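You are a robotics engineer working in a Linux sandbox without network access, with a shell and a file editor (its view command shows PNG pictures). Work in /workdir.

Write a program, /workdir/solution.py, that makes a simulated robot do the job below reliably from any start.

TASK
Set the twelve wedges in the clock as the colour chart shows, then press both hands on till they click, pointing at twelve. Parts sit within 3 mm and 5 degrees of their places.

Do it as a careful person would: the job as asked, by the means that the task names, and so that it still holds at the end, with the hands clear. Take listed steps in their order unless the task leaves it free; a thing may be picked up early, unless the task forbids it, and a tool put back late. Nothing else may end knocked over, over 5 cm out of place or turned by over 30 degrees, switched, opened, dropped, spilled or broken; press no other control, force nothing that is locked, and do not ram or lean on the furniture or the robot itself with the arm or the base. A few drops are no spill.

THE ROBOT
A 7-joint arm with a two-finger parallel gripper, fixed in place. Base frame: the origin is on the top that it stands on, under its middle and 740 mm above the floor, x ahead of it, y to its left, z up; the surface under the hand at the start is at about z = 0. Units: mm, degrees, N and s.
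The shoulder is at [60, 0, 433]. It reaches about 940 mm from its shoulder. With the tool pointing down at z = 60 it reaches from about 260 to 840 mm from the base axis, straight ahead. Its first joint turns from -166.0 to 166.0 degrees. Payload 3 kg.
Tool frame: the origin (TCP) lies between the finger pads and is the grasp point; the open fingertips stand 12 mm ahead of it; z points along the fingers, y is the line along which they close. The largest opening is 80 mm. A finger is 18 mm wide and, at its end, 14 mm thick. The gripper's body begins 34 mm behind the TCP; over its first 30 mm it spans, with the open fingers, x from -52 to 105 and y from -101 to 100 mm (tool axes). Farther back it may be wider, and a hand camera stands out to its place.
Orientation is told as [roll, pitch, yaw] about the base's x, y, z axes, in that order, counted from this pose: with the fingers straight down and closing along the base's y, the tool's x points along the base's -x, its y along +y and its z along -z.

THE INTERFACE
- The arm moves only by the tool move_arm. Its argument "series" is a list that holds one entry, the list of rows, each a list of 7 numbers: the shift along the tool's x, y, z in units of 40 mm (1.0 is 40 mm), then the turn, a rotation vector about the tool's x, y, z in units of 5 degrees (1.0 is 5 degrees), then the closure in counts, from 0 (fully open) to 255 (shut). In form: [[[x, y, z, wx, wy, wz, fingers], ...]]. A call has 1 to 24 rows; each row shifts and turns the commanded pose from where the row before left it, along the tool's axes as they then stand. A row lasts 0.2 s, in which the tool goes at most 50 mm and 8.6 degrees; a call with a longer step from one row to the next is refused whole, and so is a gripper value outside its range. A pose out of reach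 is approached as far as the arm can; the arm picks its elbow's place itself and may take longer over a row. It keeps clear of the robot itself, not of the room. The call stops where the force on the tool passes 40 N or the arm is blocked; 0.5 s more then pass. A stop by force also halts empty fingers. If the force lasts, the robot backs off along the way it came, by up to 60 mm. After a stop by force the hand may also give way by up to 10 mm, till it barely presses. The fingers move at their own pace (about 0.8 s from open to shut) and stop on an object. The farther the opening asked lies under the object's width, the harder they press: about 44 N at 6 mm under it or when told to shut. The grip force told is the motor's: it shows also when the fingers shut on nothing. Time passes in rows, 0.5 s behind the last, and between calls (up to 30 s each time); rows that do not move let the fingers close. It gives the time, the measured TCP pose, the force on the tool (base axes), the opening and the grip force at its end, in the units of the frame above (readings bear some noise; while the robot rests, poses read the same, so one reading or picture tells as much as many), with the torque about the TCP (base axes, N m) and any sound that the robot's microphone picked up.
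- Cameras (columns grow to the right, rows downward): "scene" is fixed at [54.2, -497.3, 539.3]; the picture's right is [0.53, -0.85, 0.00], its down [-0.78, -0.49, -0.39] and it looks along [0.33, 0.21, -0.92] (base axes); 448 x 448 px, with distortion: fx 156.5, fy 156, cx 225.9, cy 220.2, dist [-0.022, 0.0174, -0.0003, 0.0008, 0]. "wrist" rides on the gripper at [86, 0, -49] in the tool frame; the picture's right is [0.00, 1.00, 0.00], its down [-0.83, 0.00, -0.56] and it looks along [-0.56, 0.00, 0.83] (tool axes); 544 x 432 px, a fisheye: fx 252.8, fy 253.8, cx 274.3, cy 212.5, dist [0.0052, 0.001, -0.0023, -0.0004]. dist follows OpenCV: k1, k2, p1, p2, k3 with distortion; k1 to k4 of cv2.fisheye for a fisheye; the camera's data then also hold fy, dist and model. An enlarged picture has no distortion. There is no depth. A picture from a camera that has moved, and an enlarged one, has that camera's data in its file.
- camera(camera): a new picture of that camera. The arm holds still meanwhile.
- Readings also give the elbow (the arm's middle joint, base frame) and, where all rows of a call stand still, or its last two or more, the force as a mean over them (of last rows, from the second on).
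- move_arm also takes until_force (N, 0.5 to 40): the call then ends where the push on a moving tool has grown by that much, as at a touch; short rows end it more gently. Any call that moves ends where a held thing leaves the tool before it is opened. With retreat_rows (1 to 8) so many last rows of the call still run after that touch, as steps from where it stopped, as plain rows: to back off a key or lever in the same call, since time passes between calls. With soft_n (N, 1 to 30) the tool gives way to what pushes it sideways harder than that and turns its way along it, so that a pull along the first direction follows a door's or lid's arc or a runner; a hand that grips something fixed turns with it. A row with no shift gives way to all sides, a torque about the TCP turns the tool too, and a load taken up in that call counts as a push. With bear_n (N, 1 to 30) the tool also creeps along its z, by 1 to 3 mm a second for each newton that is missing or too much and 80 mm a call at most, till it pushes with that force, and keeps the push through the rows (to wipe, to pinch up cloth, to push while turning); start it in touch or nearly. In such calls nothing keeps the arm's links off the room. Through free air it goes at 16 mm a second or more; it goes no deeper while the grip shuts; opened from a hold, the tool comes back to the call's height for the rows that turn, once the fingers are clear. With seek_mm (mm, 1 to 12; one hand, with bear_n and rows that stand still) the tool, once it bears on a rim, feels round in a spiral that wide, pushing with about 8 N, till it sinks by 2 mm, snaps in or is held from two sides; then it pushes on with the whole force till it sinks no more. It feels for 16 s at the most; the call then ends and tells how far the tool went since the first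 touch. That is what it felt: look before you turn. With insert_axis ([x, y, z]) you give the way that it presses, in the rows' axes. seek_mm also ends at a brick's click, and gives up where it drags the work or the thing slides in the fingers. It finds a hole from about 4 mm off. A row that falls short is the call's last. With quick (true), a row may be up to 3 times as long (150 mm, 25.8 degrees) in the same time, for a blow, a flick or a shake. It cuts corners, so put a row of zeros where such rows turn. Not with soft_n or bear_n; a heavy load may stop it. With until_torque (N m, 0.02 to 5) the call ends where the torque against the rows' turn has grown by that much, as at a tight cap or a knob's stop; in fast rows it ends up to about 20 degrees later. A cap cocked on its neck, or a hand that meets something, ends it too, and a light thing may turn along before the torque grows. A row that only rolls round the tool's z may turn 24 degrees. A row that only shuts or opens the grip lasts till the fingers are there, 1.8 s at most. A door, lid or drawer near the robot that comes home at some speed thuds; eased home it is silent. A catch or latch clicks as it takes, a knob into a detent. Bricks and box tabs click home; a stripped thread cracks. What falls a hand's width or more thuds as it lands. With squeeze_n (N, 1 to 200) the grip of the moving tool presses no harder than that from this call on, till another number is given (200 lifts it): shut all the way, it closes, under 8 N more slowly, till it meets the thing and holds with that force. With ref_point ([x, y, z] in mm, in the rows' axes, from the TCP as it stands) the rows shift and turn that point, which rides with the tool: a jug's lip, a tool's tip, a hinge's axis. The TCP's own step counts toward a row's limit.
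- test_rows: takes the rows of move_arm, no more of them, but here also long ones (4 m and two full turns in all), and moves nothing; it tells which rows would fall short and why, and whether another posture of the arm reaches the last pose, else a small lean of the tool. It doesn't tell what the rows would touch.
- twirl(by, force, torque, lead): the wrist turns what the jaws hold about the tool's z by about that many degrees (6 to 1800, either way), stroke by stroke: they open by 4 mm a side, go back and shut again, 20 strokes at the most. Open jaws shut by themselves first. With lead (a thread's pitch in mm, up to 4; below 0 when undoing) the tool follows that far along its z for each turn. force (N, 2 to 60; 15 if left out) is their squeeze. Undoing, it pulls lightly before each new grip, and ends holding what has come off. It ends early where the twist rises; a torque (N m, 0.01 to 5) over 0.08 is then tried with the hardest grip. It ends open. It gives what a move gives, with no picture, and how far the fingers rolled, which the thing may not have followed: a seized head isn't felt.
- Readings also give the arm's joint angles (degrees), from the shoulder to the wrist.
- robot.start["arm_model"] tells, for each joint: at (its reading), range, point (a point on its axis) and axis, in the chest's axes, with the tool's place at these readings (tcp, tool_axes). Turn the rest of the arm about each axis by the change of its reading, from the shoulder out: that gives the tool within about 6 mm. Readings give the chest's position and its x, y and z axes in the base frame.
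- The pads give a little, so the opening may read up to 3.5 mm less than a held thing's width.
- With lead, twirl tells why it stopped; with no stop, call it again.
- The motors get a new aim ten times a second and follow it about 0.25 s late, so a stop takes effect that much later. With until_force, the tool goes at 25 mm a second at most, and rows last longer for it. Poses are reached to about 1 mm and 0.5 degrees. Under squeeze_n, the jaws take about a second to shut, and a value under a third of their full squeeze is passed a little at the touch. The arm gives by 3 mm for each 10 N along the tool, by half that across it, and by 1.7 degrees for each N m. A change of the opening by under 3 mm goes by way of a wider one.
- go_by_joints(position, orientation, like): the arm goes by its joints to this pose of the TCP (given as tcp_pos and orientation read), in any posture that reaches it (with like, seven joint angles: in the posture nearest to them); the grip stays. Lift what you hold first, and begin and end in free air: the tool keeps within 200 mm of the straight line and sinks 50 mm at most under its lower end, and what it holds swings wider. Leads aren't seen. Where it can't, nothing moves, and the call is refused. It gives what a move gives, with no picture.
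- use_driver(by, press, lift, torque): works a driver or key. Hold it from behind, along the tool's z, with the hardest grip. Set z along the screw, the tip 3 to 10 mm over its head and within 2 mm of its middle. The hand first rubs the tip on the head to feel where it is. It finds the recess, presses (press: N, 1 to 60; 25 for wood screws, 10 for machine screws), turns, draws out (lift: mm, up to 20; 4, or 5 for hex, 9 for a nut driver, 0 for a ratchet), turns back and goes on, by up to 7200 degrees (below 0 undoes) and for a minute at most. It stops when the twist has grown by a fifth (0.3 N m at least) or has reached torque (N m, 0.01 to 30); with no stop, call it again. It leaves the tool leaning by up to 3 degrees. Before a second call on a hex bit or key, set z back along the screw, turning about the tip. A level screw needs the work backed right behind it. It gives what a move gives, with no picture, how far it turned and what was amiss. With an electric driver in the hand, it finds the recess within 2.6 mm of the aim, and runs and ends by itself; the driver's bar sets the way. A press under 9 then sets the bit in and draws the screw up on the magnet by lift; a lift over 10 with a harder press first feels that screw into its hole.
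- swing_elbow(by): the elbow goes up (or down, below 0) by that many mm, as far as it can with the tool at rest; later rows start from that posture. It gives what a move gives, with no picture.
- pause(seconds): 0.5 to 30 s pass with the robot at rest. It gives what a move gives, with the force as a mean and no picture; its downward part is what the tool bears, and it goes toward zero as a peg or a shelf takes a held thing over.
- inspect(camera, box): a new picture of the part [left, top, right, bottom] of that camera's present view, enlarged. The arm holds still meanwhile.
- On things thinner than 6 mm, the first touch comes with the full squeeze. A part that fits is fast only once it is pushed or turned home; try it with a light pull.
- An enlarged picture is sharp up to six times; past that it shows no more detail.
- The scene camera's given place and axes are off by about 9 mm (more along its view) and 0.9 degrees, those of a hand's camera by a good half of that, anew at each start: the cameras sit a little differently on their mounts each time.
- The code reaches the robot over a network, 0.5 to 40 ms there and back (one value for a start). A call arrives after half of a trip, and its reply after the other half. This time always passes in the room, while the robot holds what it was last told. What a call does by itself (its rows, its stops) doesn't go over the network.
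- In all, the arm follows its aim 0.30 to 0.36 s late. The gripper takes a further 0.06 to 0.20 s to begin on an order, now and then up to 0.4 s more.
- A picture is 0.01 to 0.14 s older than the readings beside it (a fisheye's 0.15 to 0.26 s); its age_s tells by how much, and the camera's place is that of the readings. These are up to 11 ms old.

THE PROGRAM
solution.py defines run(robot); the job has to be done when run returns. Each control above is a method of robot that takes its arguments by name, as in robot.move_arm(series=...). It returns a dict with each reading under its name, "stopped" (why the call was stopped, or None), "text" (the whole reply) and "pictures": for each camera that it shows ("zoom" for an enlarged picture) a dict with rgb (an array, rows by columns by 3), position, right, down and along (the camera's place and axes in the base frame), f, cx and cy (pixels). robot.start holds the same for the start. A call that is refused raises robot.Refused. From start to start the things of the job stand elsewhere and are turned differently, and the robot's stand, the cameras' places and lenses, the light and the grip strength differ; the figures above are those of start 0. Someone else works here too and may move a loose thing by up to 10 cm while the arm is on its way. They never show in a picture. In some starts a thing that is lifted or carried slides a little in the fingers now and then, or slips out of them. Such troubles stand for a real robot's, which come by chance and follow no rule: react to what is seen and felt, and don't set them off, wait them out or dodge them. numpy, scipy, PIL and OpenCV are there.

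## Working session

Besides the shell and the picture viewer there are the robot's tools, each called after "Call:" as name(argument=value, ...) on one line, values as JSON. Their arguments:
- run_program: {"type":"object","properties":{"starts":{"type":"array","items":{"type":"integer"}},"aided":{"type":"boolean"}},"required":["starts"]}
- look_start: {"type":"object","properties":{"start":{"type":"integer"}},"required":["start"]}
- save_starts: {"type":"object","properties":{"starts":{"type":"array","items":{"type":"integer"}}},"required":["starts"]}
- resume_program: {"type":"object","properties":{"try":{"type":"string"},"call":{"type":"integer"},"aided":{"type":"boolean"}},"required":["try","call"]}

Start 0 reads:
clock: 0.0
tcp_pos: [293.2, -324.6, 285.4]
orientation: [0.0, 0.0, 0.0]
contact_force: [-0.9, -0.9, 0.4]
wrist_torque: [-0.02, 0.06, 0.01]
finger_gap: 80.0
gripper_force: 0.1
joint angles: [-54.6, -10.6, 0.3, 155.5, 0.1, 35.2, -54.4]
elbow: [72.5, -17.3, 761.2]
chest position: [-0.1, 0.1, 433.0]
chest axes: [[1.0, 0.0004, 0.0], [-0.0004, 1.0, 0.0], [0.0, 0.0, 1.0]]
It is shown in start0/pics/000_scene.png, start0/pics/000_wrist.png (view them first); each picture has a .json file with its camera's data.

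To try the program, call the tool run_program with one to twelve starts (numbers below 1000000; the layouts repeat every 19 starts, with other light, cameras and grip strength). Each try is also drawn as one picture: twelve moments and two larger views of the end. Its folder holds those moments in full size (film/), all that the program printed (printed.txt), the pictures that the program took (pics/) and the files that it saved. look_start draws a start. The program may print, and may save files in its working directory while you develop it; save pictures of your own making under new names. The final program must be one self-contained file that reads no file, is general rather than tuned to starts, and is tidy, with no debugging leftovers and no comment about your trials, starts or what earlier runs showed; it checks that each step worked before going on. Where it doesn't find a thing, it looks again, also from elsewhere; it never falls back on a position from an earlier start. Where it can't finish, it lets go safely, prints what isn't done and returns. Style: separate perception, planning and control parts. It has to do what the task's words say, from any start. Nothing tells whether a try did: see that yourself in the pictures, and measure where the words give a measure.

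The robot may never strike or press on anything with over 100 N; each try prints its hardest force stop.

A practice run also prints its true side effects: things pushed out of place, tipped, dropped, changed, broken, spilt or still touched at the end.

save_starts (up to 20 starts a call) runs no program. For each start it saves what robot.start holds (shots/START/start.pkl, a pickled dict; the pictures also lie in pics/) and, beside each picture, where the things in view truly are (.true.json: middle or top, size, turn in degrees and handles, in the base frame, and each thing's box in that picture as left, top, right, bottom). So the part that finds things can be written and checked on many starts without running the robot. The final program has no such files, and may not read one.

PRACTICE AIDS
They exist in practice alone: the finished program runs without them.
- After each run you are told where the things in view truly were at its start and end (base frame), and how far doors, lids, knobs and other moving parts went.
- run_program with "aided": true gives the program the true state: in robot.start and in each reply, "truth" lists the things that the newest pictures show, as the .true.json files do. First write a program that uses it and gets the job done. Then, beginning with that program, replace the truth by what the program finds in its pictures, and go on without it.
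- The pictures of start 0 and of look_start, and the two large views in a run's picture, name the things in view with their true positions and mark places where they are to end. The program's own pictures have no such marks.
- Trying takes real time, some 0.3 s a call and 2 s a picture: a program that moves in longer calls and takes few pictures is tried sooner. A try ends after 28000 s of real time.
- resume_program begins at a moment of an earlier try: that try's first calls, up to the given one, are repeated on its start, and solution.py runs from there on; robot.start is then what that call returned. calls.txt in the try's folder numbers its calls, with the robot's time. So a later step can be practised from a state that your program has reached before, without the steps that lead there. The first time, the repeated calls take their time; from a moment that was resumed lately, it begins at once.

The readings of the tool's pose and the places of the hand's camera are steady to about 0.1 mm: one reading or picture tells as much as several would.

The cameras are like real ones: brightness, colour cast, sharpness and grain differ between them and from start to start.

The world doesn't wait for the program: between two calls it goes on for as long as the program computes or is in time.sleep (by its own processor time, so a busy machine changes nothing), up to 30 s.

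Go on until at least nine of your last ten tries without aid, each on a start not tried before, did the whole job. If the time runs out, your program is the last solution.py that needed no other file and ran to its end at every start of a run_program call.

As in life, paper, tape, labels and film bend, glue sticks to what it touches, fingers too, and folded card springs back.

```bash
cd /workdir; ls -laR . | head -50; cat start0/pics/*.json; nproc; free -g; python3 -V; pip list 2>/dev/null
```

```text
.:
total 16
drwxr-xr-x  4 agent agent 4096 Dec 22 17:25 .
drwxr-xr-x 22 root  root  4096 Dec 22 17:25 ..
drwxr-xr-x  2 agent agent 4096 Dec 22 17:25 pics
drwxr-xr-x  3 agent agent 4096 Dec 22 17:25 start0

./pics:
total 8
drwxr-xr-x 2 agent agent 4096 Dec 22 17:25 .
drwxr-xr-x 4 agent agent 4096 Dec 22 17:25 ..

./start0:
total 12
drwxr-xr-x 3 agent agent 4096 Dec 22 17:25 .
drwxr-xr-x 4 agent agent 4096 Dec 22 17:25 ..
drwxr-xr-x 2 agent agent 4096 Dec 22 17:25 pics

./start0/pics:
total 600
drwxr-xr-x 2 agent agent   4096 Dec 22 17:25 .
drwxr-xr-x 3 agent agent   4096 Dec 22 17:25 ..
-rw-r--r-- 1 agent agent    273 Jan  1  1970 000_scene.json
-rw-r--r-- 1 agent agent 276550 Jan  1  1970 000_scene.png
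-rw-r--r-- 1 agent agent    271 Jan  1  1970 000_wrist.json
-rw-r--r-- 1 agent agent 319213 Jan  1  1970 000_wrist.png
{"position": [54.2, -497.3, 539.3], "right": [0.5337, -0.8457, 0.0], "down": [-0.7775, -0.4907, -0.3932], "along": [0.3325, 0.2099, -0.9194], "f": 156.5, "cx": 225.9, "cy": 220.2, "fy": 156.0, "dist": [-0.022, 0.0174, -0.0003, 0.0008, 0], "model": "radial", "age_s": 0.074}{"position": [207.2, -324.2, 333.6], "right": [0.0012, 1.0, -0.0006], "down": [0.8272, -0.0007, 0.5619], "along": [0.5619, -0.0012, -0.8272], "f": 252.8, "cx": 274.3, "cy": 212.5, "fy": 253.8, "dist": [0.0052, 0.001, -0.0023, -0.0004], "model": "fisheye", "age_s": 0.238}2
               total        used        free      shared  buff/cache   available
Mem:               3           0           3           0           0           3
Swap:              0           0           0
Python 3.13.15
```

View /workdir/start0/pics/000_scene.png

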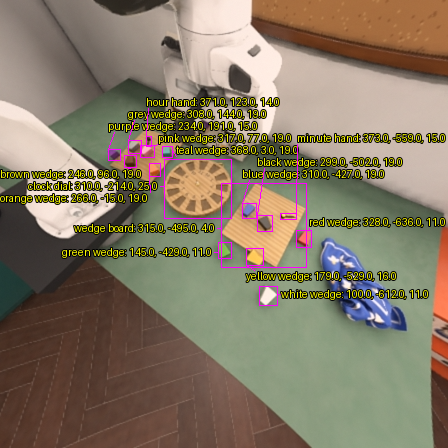

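View /workdir/start0/pics/000_wrist.png

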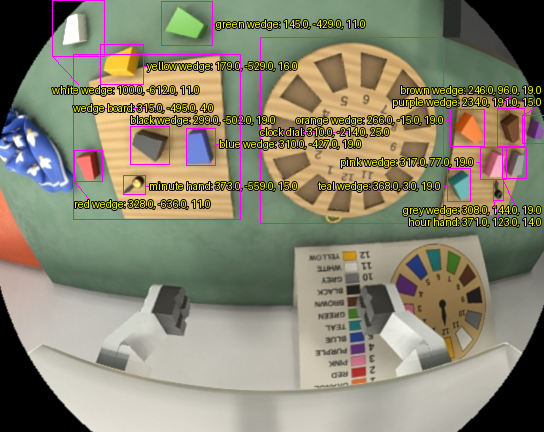

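Call:
save_starts(starts=[0,1,2,3,4,5,6,7,8,9,10,11,12,13,14,15,16,17,18,19])

```text
shots/0: start.pkl, pics/000_scene.true.json, pics/000_wrist.true.json
shots/1: start.pkl, pics/000_scene.true.json, pics/000_wrist.true.json
shots/2: start.pkl, pics/000_scene.true.json, pics/000_wrist.true.json
shots/3: start.pkl, pics/000_scene.true.json, pics/000_wrist.true.json
shots/4: start.pkl, pics/000_scene.true.json, pics/000_wrist.true.json
shots/5: start.pkl, pics/000_scene.true.json, pics/000_wrist.true.json
shots/6: start.pkl, pics/000_scene.true.json, pics/000_wrist.true.json
shots/7: start.pkl, pics/000_scene.true.json, pics/000_wrist.true.json
shots/8: start.pkl, pics/000_scene.true.json, pics/000_wrist.true.json
shots/9: start.pkl, pics/000_scene.true.json, pics/000_wrist.true.json
shots/10: start.pkl, pics/000_scene.true.json, pics/000_wrist.true.json
shots/11: start.pkl, pics/000_scene.true.json, pics/000_wrist.true.json
shots/12: start.pkl, pics/000_scene.true.json, pics/000_wrist.true.json
shots/13: start.pkl, pics/000_scene.true.json, pics/000_wrist.true.json
shots/14: start.pkl, pics/000_scene.true.json, pics/000_wrist.true.json
shots/15: start.pkl, pics/000_scene.true.json, pics/000_wrist.true.json
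shots/16: start.pkl, pics/000_scene.true.json, pics/000_wrist.true.json
shots/17: start.pkl, pics/000_scene.true.json, pics/000_wrist.true.json
shots/18: start.pkl, pics/000_scene.true.json, pics/000_wrist.true.json
shots/19: start.pkl, pics/000_scene.true.json, pics/000_wrist.true.json
```

Call:
look_start(start=1)

```text
clock: 0.0
tcp_pos: [377.9, 378.9, 323.9]
orientation: [0.0, 0.0, 0.0]
contact_force: [-0.1, -0.2, -0.7]
wrist_torque: [-0.01, -0.03, 0.0]
finger_gap: 80.0
gripper_force: 0.1
joint angles: [49.8, -0.4, 0.2, 136.3, 0.0, 44.1, 50.0]
elbow: [110.5, 60.7, 751.8]
chest position: [0.1, 0.0, 433.1]
chest axes: [[1.0, 0.0004, 0.0], [-0.0004, 1.0, 0.0], [0.0, 0.0, 1.0]]
pictures: runs/002_start1/pics/000_scene.png, runs/002_start1/pics/000_wrist.png
```

```bash
cd /workdir; ls shots/0 shots/0/pics; cat shots/0/pics/000_wrist.true.json; echo; cat shots/0/pics/000_scene.true.json | head -c 600; python3 -c "
import pickle
d=pickle.load(open('shots/0/start.pkl','rb'))
for k,v in d.items():
    if k=='pictures':
        for c,p in v.items(): print(c,{a:(b if a!='rgb' else b.shape) for a,b in p.items()})
    else: print(k,repr(v))
import cv2,scipy,numpy,PIL
print(cv2.__version__,scipy.__version__,numpy.__version__,PIL.__version__)
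"
```

```text
shots/0:
pics
start.pkl

shots/0/pics:
000_scene.json
000_scene.png
000_scene.true.json
000_wrist.json
000_wrist.png
000_wrist.true.json
{"time_s": 0.0, "things": [{"name": "clock dial", "centre": [310.0, -214.0, 25.0], "size": [256.0, 276.0, 50.0], "yaw": -96.0, "tilt": 0, "foot_top_z": [0.0, 50.0], "box": [260, 37, 443, 223]}, {"name": "yellow wedge", "centre": [179.0, -529.0, 16.0], "size": [36.0, 44.0, 22.0], "yaw": -5.0, "tilt": 29, "foot_top_z": [-4.0, 36.0], "box": [100, 44, 143, 84]}, {"name": "orange wedge", "centre": [266.0, -15.0, 19.0], "size": [36.0, 44.0, 22.0], "yaw": 151.0, "tilt": 0, "foot_top_z": [8.0, 30.0], "box": [450, 109, 484, 146]}, {"name": "red wedge", "centre": [328.0, -636.0, 11.0], "size": [36.0, 44.0, 22.0], "yaw": 90.0, "tilt": 0, "foot_top_z": [0.0, 22.0], "box": [74, 150, 102, 181]}, {"name": "pink wedge", "centre": [317.0, 77.0, 19.0], "size": [36.0, 44.0, 22.0], "yaw": -86.0, "tilt": 0, "foot_top_z": [8.0, 30.0], "box": [480, 147, 506, 179]}, {"name": "purple wedge", "centre": [234.0, 191.0, 15.0], "size": [36.0, 44.0, 22.0], "yaw": 173.0, "tilt": 12, "foot_top_z": [-1.0, 31.0], "box": [522, 115, 546, 143]}, {"name": "blue wedge", "centre": [310.0, -427.0, 19.0], "size": [36.0, 44.0, 22.0], "yaw": -92.0, "tilt": 0, "foot_top_z": [8.0, 30.0], "box": [186, 128, 215, 165]}, {"name": "teal wedge", "centre": [368.0, 3.0, 19.0], "size": [36.0, 44.0, 22.0], "yaw": 126.0, "tilt": 0, "foot_top_z": [8.0, 30.0], "box": [447, 168, 470, 201]}, {"name": "green wedge", "centre": [145.0, -429.0, 11.0], "size": [36.0, 44.0, 22.0], "yaw": 147.0, "tilt": 0, "foot_top_z": [0.0, 22.0], "box": [161, 1, 212, 45]}, {"name": "brown wedge", "centre": [246.0, 96.0, 19.0], "size": [36.0, 44.0, 22.0], "yaw": 128.0, "tilt": 0, "foot_top_z": [8.0, 30.0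], "box": [497, 108, 524, 146]}, {"name": "black wedge", "centre": [299.0, -502.0, 19.0], "size": [36.0, 44.0, 22.0], "yaw": -32.0, "tilt": 0, "foot_top_z": [8.0, 30.0], "box": [130, 126, 169, 164]}, {"name": "grey wedge", "centre": [308.0, 144.0, 19.0], "size": [36.0, 44.0, 22.0], "yaw": -80.0, "tilt": 0, "foot_top_z": [8.0, 30.0], "box": [502, 147, 526, 178]}, {"name": "white wedge", "centre": [100.0, -612.0, 11.0], "size": [36.0, 44.0, 22.0], "yaw": -99.0, "tilt": 0, "foot_top_z": [0.0, 22.0], "box": [52, 0, 104, 56]}, {"name": "hour hand", "centre": [371.0, 123.0, 14.0], "size": [18.0, 45.0, 12.0], "yaw": 125.0, "tilt": 0, "foot_top_z": [8.0, 20.0], "box": [493, 179, 503, 200]}, {"name": "minute hand", "centre": [373.0, -559.0, 15.0], "size": [18.0, 58.0, 14.0], "yaw": -151.0, "tilt": 0, "foot_top_z": [8.0, 23.0], "box": [123, 175, 145, 194]}, {"name": "wedge board", "centre": [315.0, -495.0, 4.0], "size": [210.0, 250.0, 8.0], "yaw": -90.0, "tilt": 0, "foot_top_z": [0.0, 8.0], "box": [73, 54, 240, 219]}]}
{"time_s": 0.0, "things": [{"name": "clock dial", "centre": [310.0, -214.0, 25.0], "size": [256.0, 276.0, 50.0], "yaw": -96.0, "tilt": 0, "foot_top_z": [0.0, 50.0], "box": [164, 159, 231, 218]}, {"name": "yellow wedge", "centre": [179.0, -529.0, 16.0], "size": [36.0, 44.0, 22.0], "yaw": -5.0, "tilt": 29, "foot_top_z": [-4.0, 36.0], "box": [246, 248, 263, 265]}, {"name": "orange wedge", "centre": [266.0, -15.0, 19.0], "size": [36.0, 44.0, 22.0], "yaw": 151.0, "tilt": 0, "foot_top_z": [8.0, 30.0], "box": [149, 163, 160, 176]}, {"name": "red wedge", "centre": [328.0, -636.0, 11.0], "size": [36.0,stopped None
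text 'clock: 0.0\ntcp_pos: [293.2, -324.6, 285.4]\norientation: [0.0, 0.0, 0.0]\ncontact_force: [-0.9, -0.9, 0.4]\nwrist_torque: [-0.02, 0.06, 0.01]\nfinger_gap: 80.0\ngripper_force: 0.1\njoint angles: [-54.6, -10.6, 0.3, 155.5, 0.1, 35.2, -54.4]\nelbow: [72.5, -17.3, 761.2]\nchest position: [-0.1, 0.1, 433.0]\nchest axes: [[1.0, 0.0004, 0.0], [-0.0004, 1.0, 0.0], [0.0, 0.0, 1.0]]'
clock 0.0
tcp_pos [293.2, -324.6, 285.4]
orientation [0.0, 0.0, 0.0]
contact_force [-0.9, -0.9, 0.4]
wrist_torque [-0.02, 0.06, 0.01]
finger_gap 80.0
gripper_force 0.1
joint angles [-54.6, -10.6, 0.3, 155.5, 0.1, 35.2, -54.4]
elbow [72.5, -17.3, 761.2]
chest position [-0.1, 0.1, 433.0]
chest axes [[1.0, 0.0004, 0.0], [-0.0004, 1.0, 0.0], [0.0, 0.0, 1.0]]
scene {'position': array([  54.2, -497.3,  539.3]), 'right': array([ 0.5337, -0.8457,  0.    ]), 'down': array([-0.7775, -0.4907, -0.3932]), 'along': array([ 0.3325,  0.2099, -0.9194]), 'f': 156.5, 'cx': 225.9, 'cy': 220.2, 'fy': 156.0, 'dist': array([-0.022 ,  0.0174, -0.0003,  0.0008,  0.    ]), 'model': 'radial', 'age_s': 0.074, 'rgb': (448, 448, 3)}
wrist {'position': array([ 207.2, -324.2,  333.6]), 'right': array([ 1.2e-03,  1.0e+00, -6.0e-04]), 'down': array([ 8.272e-01, -7.000e-04,  5.619e-01]), 'along': array([ 0.5619, -0.0012, -0.8272]), 'f': 252.8, 'cx': 274.3, 'cy': 212.5, 'fy': 253.8, 'dist': array([ 0.0052,  0.001 , -0.0023, -0.0004]), 'model': 'fisheye', 'age_s': 0.238, 'rgb': (432, 544, 3)}
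arm_model {'at': [-54.57, -10.6, 0.26, 155.45, 0.08, 35.16, -54.4], 'range': [[-164.0, 164.0], [-99.0, 99.0], [-164.0, 164.0], [6.0, 174.0], [-164.0, 164.0], [-33.0, 179.0], [-209.0, 119.0]], 'point': [[60.0, 0.0, 0.0], [60.0, 0.0, 0.0], [26.3, 47.4, 310.6], [73.6, -18.5, 325.8], [241.8, -253.0, 59.4], [241.8, -253.0, 59.4], [293.0, -324.5, -47.6]], 'axis': [[0.0, 0.0, 1.0], [0.8148, 0.5798, 0.0], [-0.1067, 0.1499, 0.9829], [0.8122, 0.5834, -0.0008], [0.3353, -0.468, -0.8176], [0.8129, 0.5824, 0.0], [0.0, 0.0, -1.0]], 'slides': [False, False, False, False, False, False, False], 'tcp': [293.0, -324.5, -147.6], 'tool_axes': [[-1.0, -0.0004, 0.0], [-0.0004, 1.0, 0.0], [0.0, 0.0, -1.0]]}
4.12.0 1.16.1 2.3.5 12.3.0
```

View /workdir/runs/002_start1/pics/000_wrist.png

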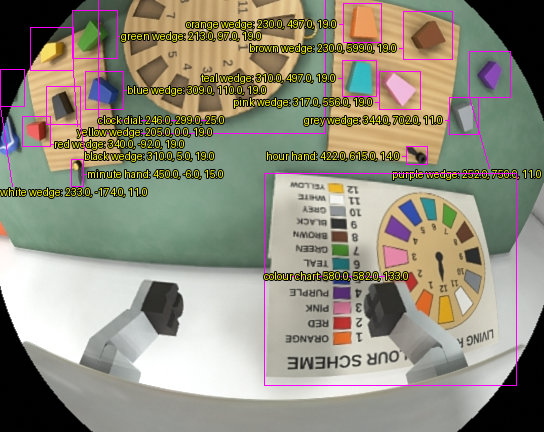

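View /workdir/runs/002_start1/pics/000_scene.png

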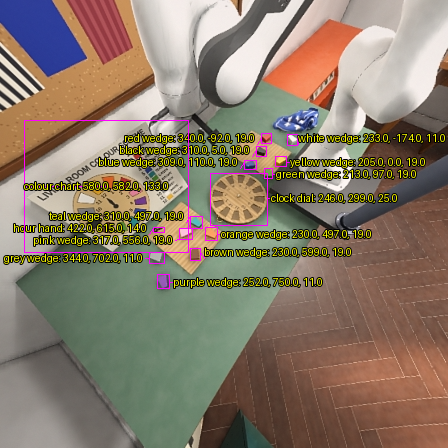

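```bash
cd /workdir; mkdir -p v; cat > montage.py <<'E'
import pickle,cv2,numpy as np,sys
for cam in ['wrist','scene']:
  for g in range(2):
    ims=[]
    for s in range(g*10,g*10+10):
        d=pickle.load(open(f'shots/{s}/start.pkl','rb'))
        im=np.ascontiguousarray(d['pictures'][cam]['rgb'][:,:,::-1]); cv2.putText(im,str(s),(5,25),0,0.9,(0,255,255),2)
        ims.append(im)
    while len(ims)%4: ims.append(ims[0]*0)
    cv2.imwrite(f'v/m_{cam}{g}.jpg',np.vstack([np.hstack(ims[i:i+4]) for i in range(0,len(ims),4)]))
E
python3 montage.py
python3 - <<'E'
import json,pickle
for s in range(20):
    d=pickle.load(open(f'shots/{s}/start.pkl','rb'))
    T={}
    for c in ['wrist','scene']:
        for t in json.load(open(f'shots/{s}/pics/000_{c}.true.json'))['things']:
            T[t['name']+(str(t['centre']) if 'board' in t['name'] else '')]=t
    print(s,d['tcp_pos'],d['orientation'],d['pictures']['scene']['position'], len(T))
    for n,t in T.items():
        if 'wedge' not in n or 'board' in n or t['tilt']>0: print('    ',t['name'],t['centre'],t['size'],t['yaw'],t['tilt'])
E
```

```text
0 [293.2, -324.6, 285.4] [0.0, 0.0, 0.0] [  54.2 -497.3  539.3] 16
     clock dial [310.0, -214.0, 25.0] [256.0, 276.0, 50.0] -96.0 0
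     yellow wedge [179.0, -529.0, 16.0] [36.0, 44.0, 22.0] -5.0 29
     purple wedge [234.0, 191.0, 15.0] [36.0, 44.0, 22.0] 173.0 12
     hour hand [371.0, 123.0, 14.0] [18.0, 45.0, 12.0] 125.0 0
     minute hand [373.0, -559.0, 15.0] [18.0, 58.0, 14.0] -151.0 0
     wedge board [315.0, -495.0, 4.0] [210.0, 250.0, 8.0] -90.0 0
1 [377.9, 378.9, 323.9] [0.0, 0.0, 0.0] [ 53.  646.1 699.2] 16
     clock dial [246.0, 299.0, 25.0] [256.0, 276.0, 50.0] 0.0 0
     hour hand [422.0, 615.0, 14.0] [18.0, 45.0, 12.0] 154.0 0
     minute hand [450.0, -6.0, 15.0] [18.0, 58.0, 14.0] -108.0 0
     colour chart [580.0, 582.0, 133.0] [420.0, 193.0, 265.0] -94.0 0
2 [393.4, -283.8, 305.2] [0.0, 0.0, 0.1] [ 218.6 -641.2  541.4] 16
     clock dial [325.0, -15.0, 25.0] [256.0, 276.0, 50.0] -90.0 0
     yellow wedge [187.0, -293.0, 18.0] [36.0, 44.0, 22.0] 59.0 15
     hour hand [436.0, 307.0, 14.0] [18.0, 45.0, 12.0] -51.0 0
     minute hand [394.0, -244.0, 15.0] [18.0, 58.0, 14.0] 88.0 0
     wedge board [318.0, -287.0, 4.0] [210.0, 250.0, 8.0] -87.0 0
3 [451.7, 94.1, 334.6] [0.0, 0.0, 0.0] [400.3 641.9 701.2] 16
     clock dial [353.0, 193.0, 25.0] [256.0, 276.0, 50.0] -141.0 0
     grey wedge [787.0, 323.0, 14.0] [36.0, 44.0, 22.0] 79.0 17
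     hour hand [764.0, 234.0, 14.0] [18.0, 45.0, 12.0] -49.0 0
     minute hand [549.0, -235.0, 7.0] [18.0, 58.0, 14.0] 54.0 0
     wedge board [692.0, 238.0, 4.0] [210.0, 250.0, 8.0] -134.0 0
4 [511.7, 227.1, 292.5] [0.0, 0.0, 0.0] [ 396.8 -640.2  703.5] 16
     clock dial [292.0, 276.0, 25.0] [256.0, 276.0, 50.0] -80.0 0
     green wedge [196.0, 65.0, 17.0] [36.0, 44.0, 22.0] -62.0 18
     hour hand [444.0, 540.0, 13.0] [18.0, 45.0, 12.0] 90.0 19
     minute hand [589.0, 7.0, 7.0] [18.0, 58.0, 14.0] 151.0 0
     colour chart [590.0, 503.0, 133.0] [420.0, 193.0, 265.0] -88.0 0
5 [557.2, -55.4, 250.8] [0.0, 0.0, 0.0] [ 401.4 -490.3  542.8] 15
     clock dial [325.0, 185.0, 25.0] [256.0, 276.0, 50.0] -90.0 0
     orange wedge [236.0, 353.0, 18.0] [36.0, 44.0, 22.0] -133.0 15
     minute hand [411.0, -91.0, 15.0] [18.0, 58.0, 14.0] 135.0 0
     wedge board [314.0, -103.0, 4.0] [210.0, 250.0, 8.0] -81.0 0
6 [174.3, 387.6, 331.9] [0.0, 0.0, 0.1] [397.8 645.2 699.4] 16
     clock dial [238.0, 299.0, 25.0] [256.0, 276.0, 50.0] -91.0 0
     red wedge [377.0, -118.0, 16.0] [36.0, 44.0, 22.0] -154.0 14
     hour hand [449.0, 559.0, 12.0] [18.0, 45.0, 12.0] 73.0 15
     minute hand [484.0, -14.0, 7.0] [18.0, 58.0, 14.0] 23.0 0
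     wedge board [315.0, 565.0, 4.0] [210.0, 250.0, 8.0] -90.0 0
7 [484.4, -28.3, 280.1] [-0.1, -0.1, -0.1] [  56.3 -493.1  542.3] 16
     clock dial [370.0, 34.0, 25.0] [256.0, 276.0, 50.0] 142.0 0
     hour hand [723.0, 139.0, 14.0] [18.0, 45.0, 12.0] 143.0 0
     minute hand [501.0, -357.0, 7.0] [18.0, 58.0, 14.0] -13.0 0
     colour chart [799.0, -16.0, 133.0] [420.0, 193.0, 265.0] -141.0 0
8 [414.3, -276.6, 298.8] [0.0, 0.0, 0.0] [  55.4 -641.6  703. ] 16
     clock dial [325.0, 185.0, 25.0] [256.0, 276.0, 50.0] -90.0 0
     yellow wedge [192.0, -163.0, 17.0] [36.0, 44.0, 22.0] 100.0 16
     red wedge [304.0, -231.0, 16.0] [36.0, 44.0, 22.0] 8.0 13
     blue wedge [305.0, 4.0, 17.0] [36.0, 44.0, 22.0] -154.0 16
     teal wedge [307.0, 347.0, 16.0] [36.0, 44.0, 22.0] -173.0 15
     hour hand [443.0, 389.0, 13.0] [18.0, 45.0, 12.0] 145.0 30
     minute hand [429.0, -118.0, 15.0] [18.0, 58.0, 14.0] 83.0 0Traceback (most recent call last):
  File "<stdin>", line 10, in <module>
KeyError: 'size'
```

View /workdir/v/m_wrist0.jpg

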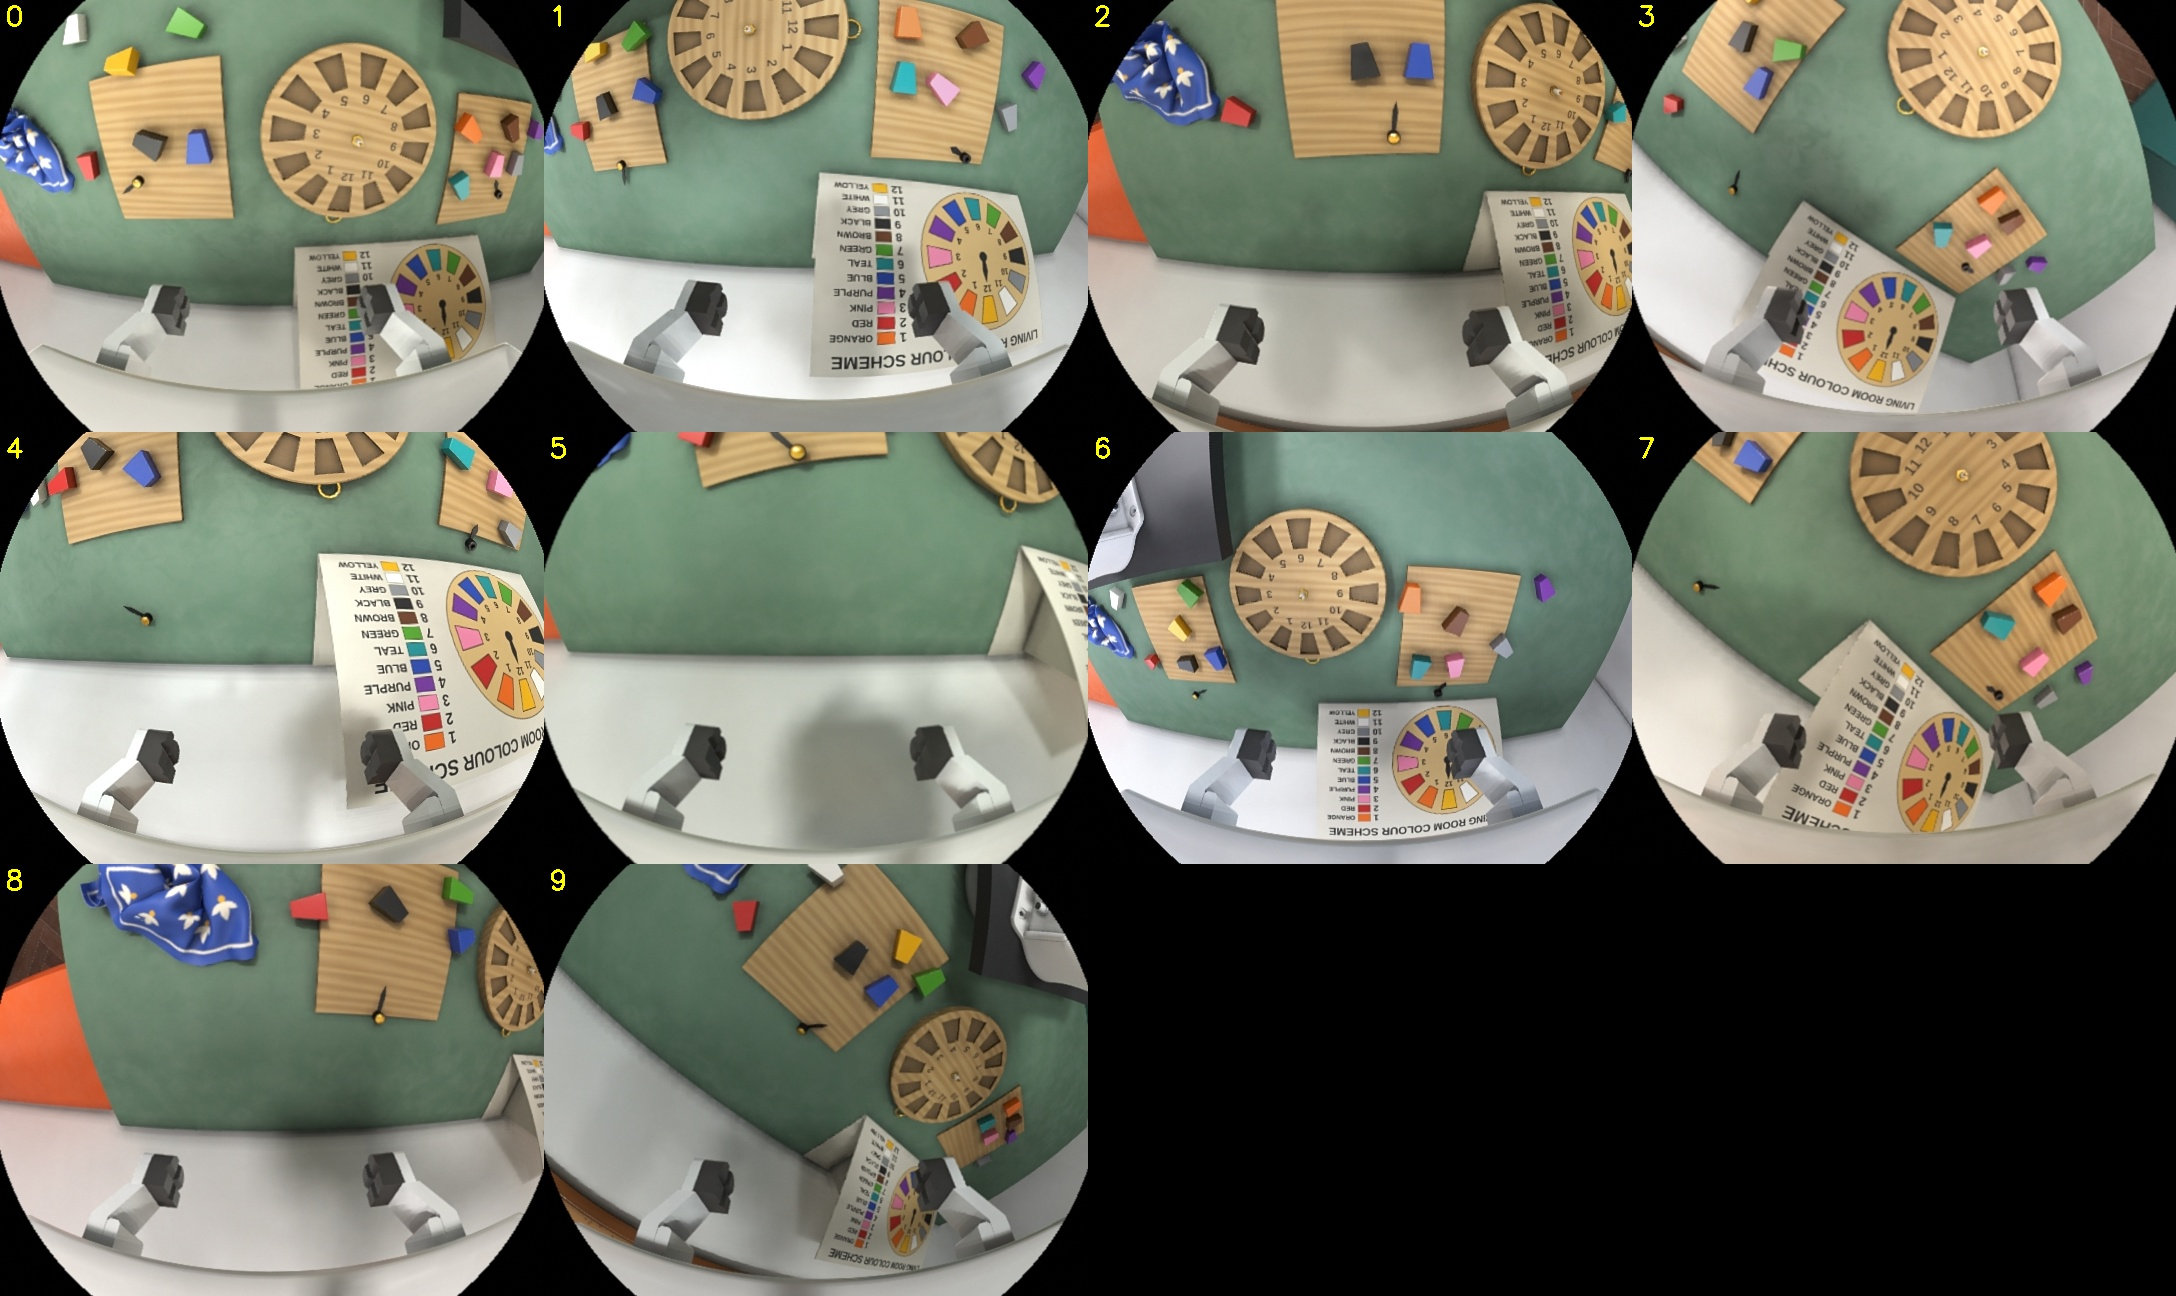

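View /workdir/v/m_wrist1.jpg

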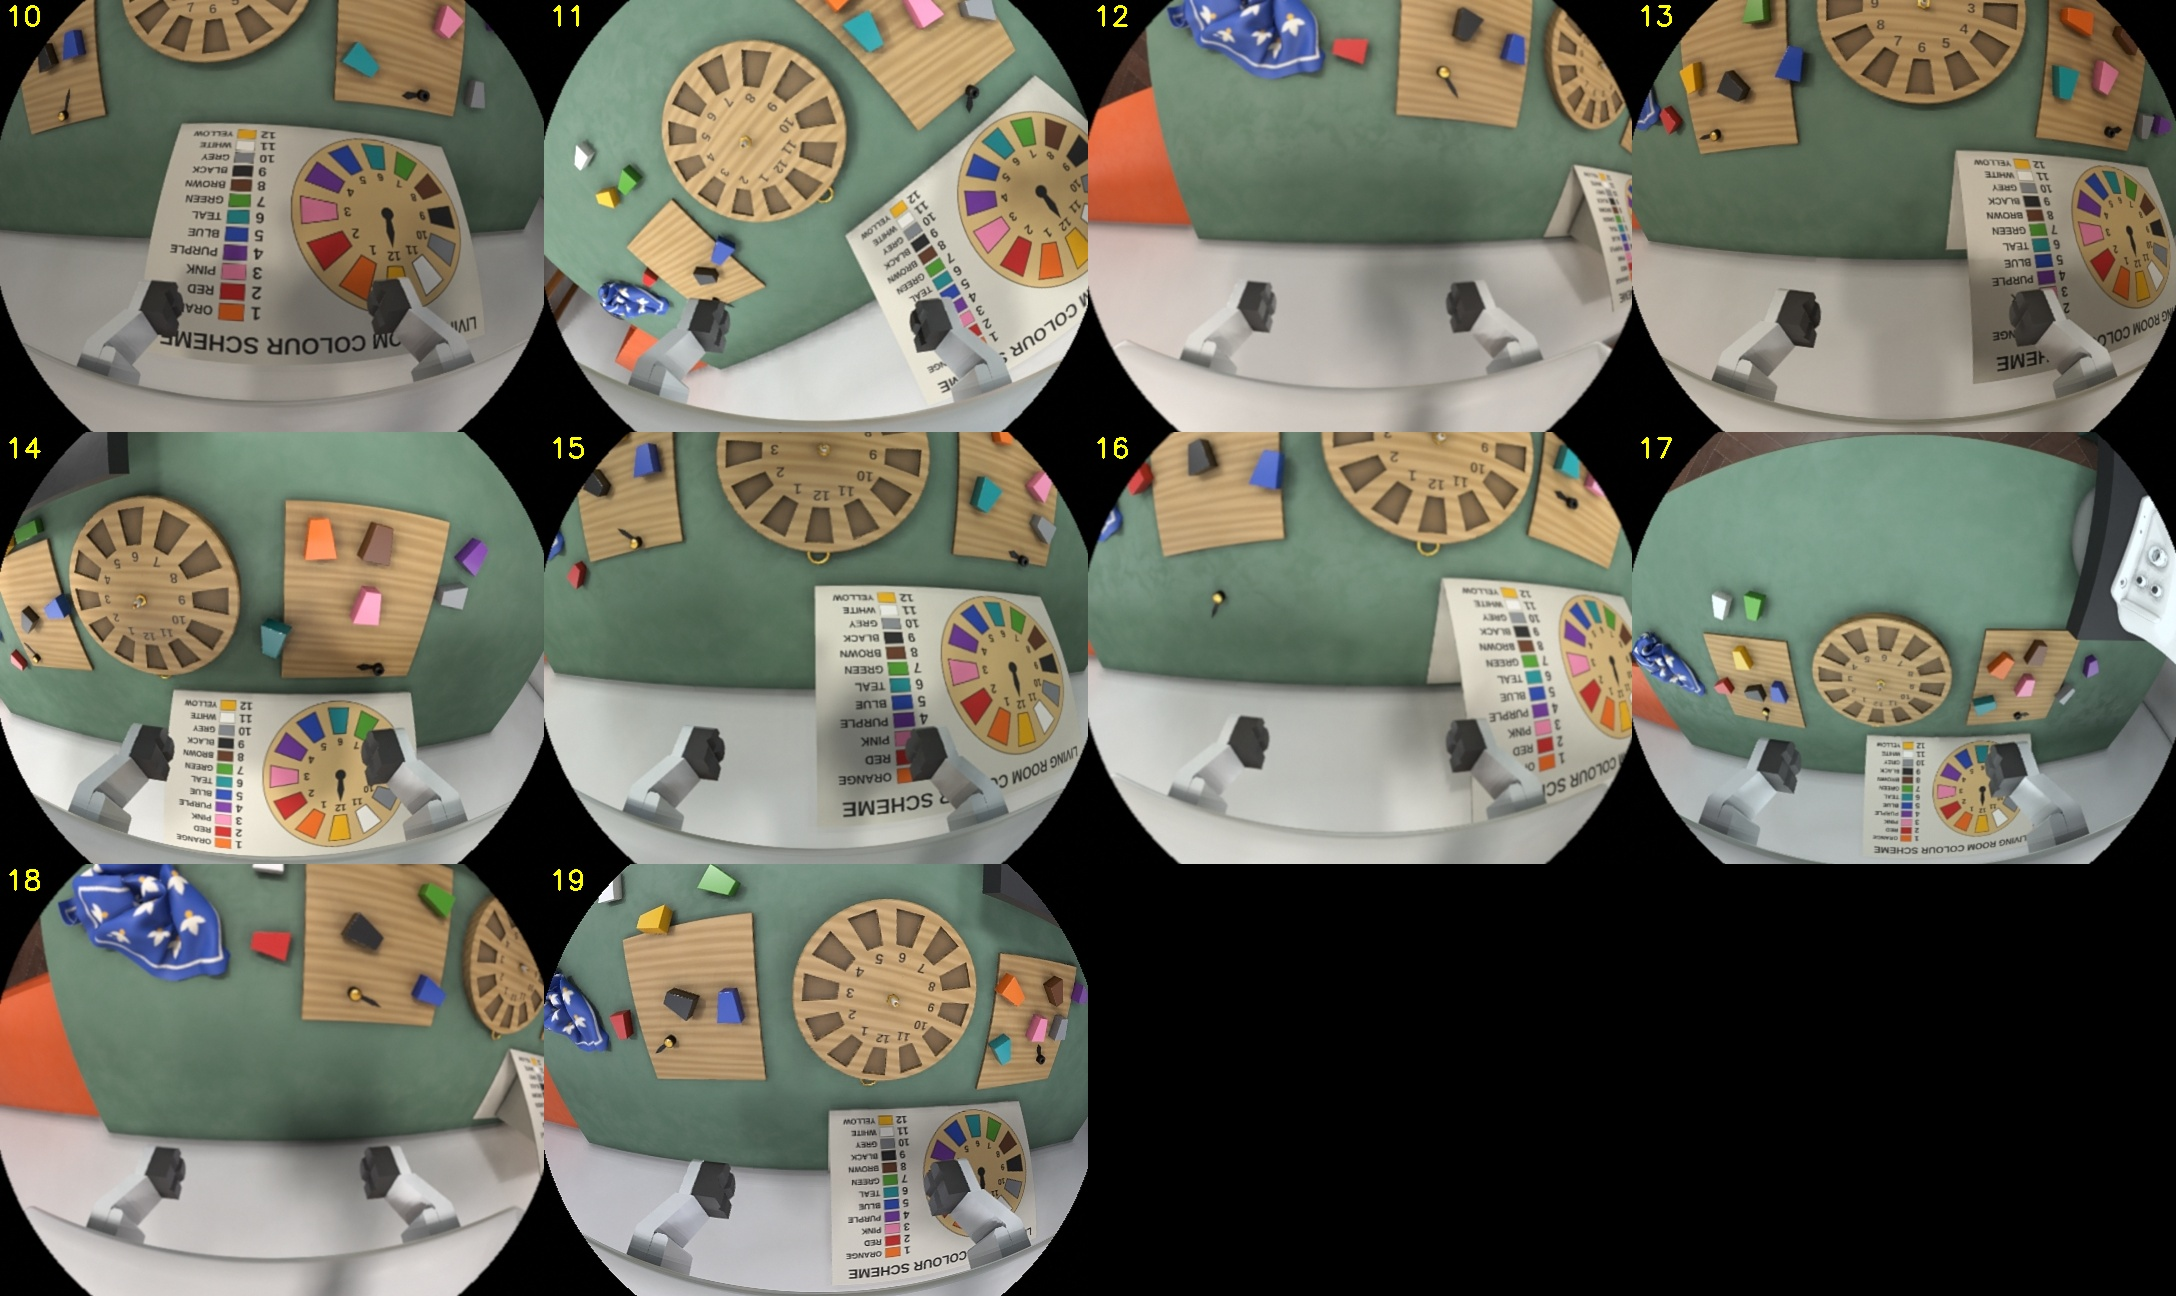

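View /workdir/v/m_scene0.jpg

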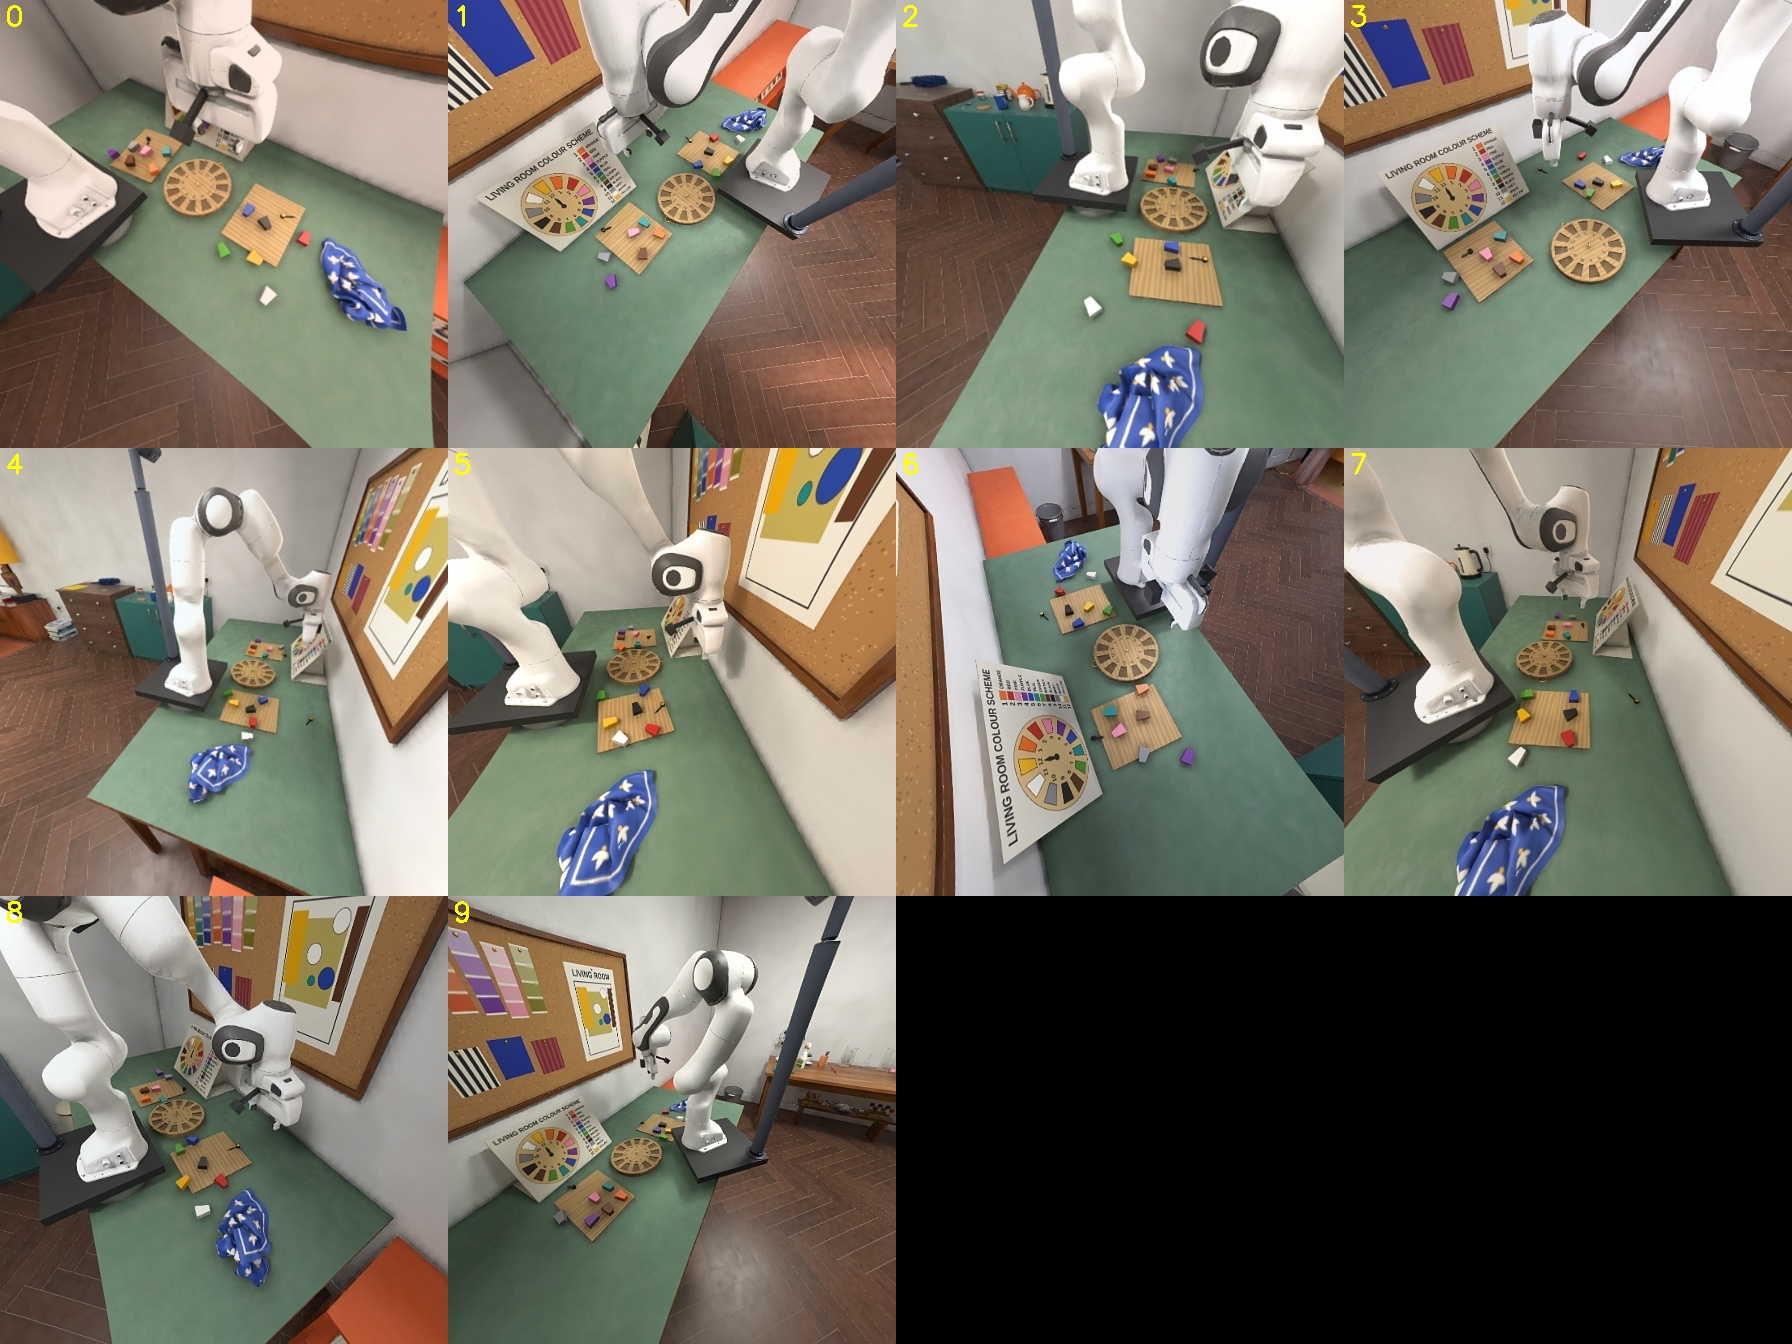

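```bash
cd /workdir; python3 - <<'E'
import json,pickle,math
for s in range(20):
    d=pickle.load(open(f'shots/{s}/start.pkl','rb'))
    T={}
    for c in ['wrist','scene']:
        for t in json.load(open(f'shots/{s}/pics/000_{c}.true.json'))['things']:
            if 'size' not in t: print('   ??',t); continue
            T[t['name']+(str(t['centre']) if 'board' in t['name'] else '')]=t
    r=[(round(math.hypot(*t['centre'][:2])),n) for n,t in T.items() if 'chart' not in n]
    print(s,d['tcp_pos'],d['pictures']['scene']['position'], len(T), min(r),max(r))
    if s>8:
      for n,t in T.items():
        if 'wedge' not in n or t['tilt']>0: print('    ',t['name'],t['centre'],t['yaw'],t['tilt'])
E
```

```text
0 [293.2, -324.6, 285.4] [  54.2 -497.3  539.3] 16 (264, 'brown wedge') (716, 'red wedge')
1 [377.9, 378.9, 323.9] [ 53.  646.1 699.2] 16 (205, 'yellow wedge') (791, 'purple wedge')
2 [393.4, -283.8, 305.2] [ 218.6 -641.2  541.4] 16 (250, 'green wedge') (592, 'red wedge')
3 [451.7, 94.1, 334.6] [400.3 641.9 701.2] 16 (256, 'yellow wedge') (856, 'purple wedge')
4 [511.7, 227.1, 292.5] [ 396.8 -640.2  703.5] 16 (206, 'green wedge') (747, 'grey wedge')
5 [557.2, -55.4, 250.8] [ 401.4 -490.3  542.8] 15 (185, 'green wedge') (670, 'grey wedge')
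6 [174.3, 387.6, 331.9] [397.8 645.2 699.4] 16 (229, 'green wedge') (755, 'purple wedge')
7 [484.4, -28.3, 280.1] [  56.3 -493.1  542.3] 16 (217, 'yellow wedge') (794, 'grey wedge')
   ?? {'name': 'scarf', 'centre': [257.0, -421.0, 25.0], 'corners': [[173.0, -421.0, 22.0], [221.0, -539.0, 23.0], [377.0, -378.0, 5.0], [350.0, -295.0, 1.0]], 'top_z': 65.0, 'own_corners': [[241.0, -439.0, 6.0], [223.0, -538.0, 36.0], [202.0, -484.0, 53.0], [360.0, -304.0, 1.0]], 'lies_open': 0.25, 'box': [47, -56, 264, 130]}
   ?? {'name': 'scarf', 'centre': [257.0, -421.0, 25.0], 'corners': [[173.0, -421.0, 22.0], [221.0, -539.0, 23.0], [377.0, -378.0, 5.0], [350.0, -295.0, 1.0]], 'top_z': 65.0, 'own_corners': [[241.0, -439.0, 6.0], [223.0, -538.0, 36.0], [202.0, -484.0, 53.0], [360.0, -304.0, 1.0]], 'lies_open': 0.25, 'box': [216, 292, 271, 392]}
8 [414.3, -276.6, 298.8] [  55.4 -641.6  703. ] 15 (239, 'green wedge') (755, 'purple wedge')
9 [195.3, -336.4, 340.3] [396.5 640.  703.5] 16 (244, 'green wedge') (685, 'grey wedge')
     clock dial [356.0, -85.0, 25.0] -131.0 0
     grey wedge [667.0, 157.0, 15.0] -157.0 20
     white wedge [26.0, -323.0, 17.0] 128.0 16
     hour hand [649.0, 20.0, 14.0] -119.0 0
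     minute hand [265.0, -348.0, 22.0] 28.0 36
10 [469.0, -124.7, 309.1] [  55.3 -643.7  541.3] 16 (230, 'orange wedge') (714, 'red wedge')
     clock dial [247.0, -200.0, 25.0] 92.0 0
     green wedge [171.0, -431.0, 15.0] -80.0 12
     hour hand [418.0, 85.0, 14.0] -169.0 0
     minute hand [405.0, -472.0, 15.0] 61.0 0
     colour chart [579.0, -54.0, 133.0] -93.0 0
11 [485.2, 4.0, 284.5] [ 53.9 489.9 544.2] 16 (230, 'purple wedge') (886, 'minute hand')
     clock dial [499.0, -81.0, 25.0] -41.0 0
     purple wedge [173.0, 152.0, 16.0] -118.0 13
     blue wedge [689.0, -167.0, 18.0] 51.0 18
     hour hand [425.0, 217.0, 11.0] -72.0 14
     minute hand [861.0, -210.0, 15.0] -32.0 0
     colour chart [576.0, 265.0, 133.0] -44.0 0
12 [446.6, -243.4, 325.5] [ 223.1 -491.5  542. ] 16 (182, 'green wedge') (674, 'grey wedge')
     clock dial [270.0, 182.0, 25.0] 86.0 0
     yellow wedge [172.0, -143.0, 16.0] -58.0 12
     green wedge [178.0, -36.0, 16.0] -83.0 15
     grey wedge [309.0, 599.0, 17.0] 24.0 17
     hour hand [423.0, 429.0, 14.0] -36.0 0
     minute hand [383.0, -115.0, 15.0] -52.0 0
13 [429.9, -224.3, 300.6] [  55.7 -497.2  539.9] 16 (255, 'orange wedge') (755, 'red wedge')
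     clock dial [265.0, -210.0, 25.0] 89.0 0
     blue wedge [339.0, -380.0, 16.0] -112.0 23
     hour hand [409.0, 118.0, 14.0] 16.0 0
     minute hand [425.0, -562.0, 15.0] -178.0 0
     colour chart [566.0, 53.0, 133.0] -89.0 0
14 [263.7, 347.4, 250.4] [ 222.3 -641.2  702.1] 16 (168, 'green wedge') (663, 'grey wedge')
     clock dial [306.0, 179.0, 25.0] -94.0 0
     yellow wedge [169.0, -116.0, 14.0] -174.0 14
     teal wedge [364.0, 349.0, 15.0] 80.0 24
     green wedge [167.0, -20.0, 14.0] -87.0 90
     hour hand [418.0, 494.0, 14.0] 177.0 0
     minute hand [397.0, -166.0, 15.0] 130.0 0
15 [450.2, 180.9, 290.7] [218.6 643.5 700.1] 16 (219, 'green wedge') (652, 'hour hand')
     clock dial [320.0, 189.0, 25.0] -93.0 0
     hour hand [418.0, 501.0, 14.0] 165.0 0
     minute hand [386.0, -105.0, 15.0] 142.0 0
     colour chart [583.0, 390.0, 133.0] -89.0 0
16 [472.6, 109.1, 271.2] [ 398.7 -641.9  701.3] 16 (190, 'green wedge') (694, 'grey wedge')
     clock dial [324.0, 192.0, 25.0] -90.0 0
     red wedge [308.0, -220.0, 15.0] 27.0 11
     hour hand [346.0, 394.0, 14.0] 166.0 0
     minute hand [533.0, -120.0, 7.0] -127.0 0
17 [70.9, -382.7, 321.4] [ 219.7 -646.4  538.3] 15 (264, 'brown wedge') (862, 'red wedge')
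     clock dial [297.0, -422.0, 25.0] -99.0 0
     grey wedge [345.0, -14.0, 16.0] -128.0 14
     hour hand [411.0, -106.0, 14.0] -7.0 0
     minute hand [422.0, -714.0, 15.0] -111.0 0
18 [399.1, -239.4, 281.5] [395.8 643.6 700.9] 16 (195, 'yellow wedge') (698, 'grey wedge')
     clock dial [313.0, 174.0, 25.0] -90.0 0
     yellow wedge [178.0, -80.0, 16.0] -66.0 14
     teal wedge [317.0, 355.0, 18.0] 164.0 16
     hour hand [412.0, 536.0, 14.0] -127.0 0
     minute hand [405.0, -112.0, 15.0] -22.0 0
19 [293.5, -302.8, 290.7] [402.5 492.7 700.9] 16 (264, 'brown wedge') (716, 'red wedge')
     clock dial [310.0, -214.0, 25.0] -96.0 0
     yellow wedge [179.0, -529.0, 16.0] -5.0 29
     purple wedge [234.0, 191.0, 15.0] 173.0 12
     hour hand [371.0, 123.0, 14.0] 125.0 0
     minute hand [373.0, -559.0, 15.0] -151.0 0
```

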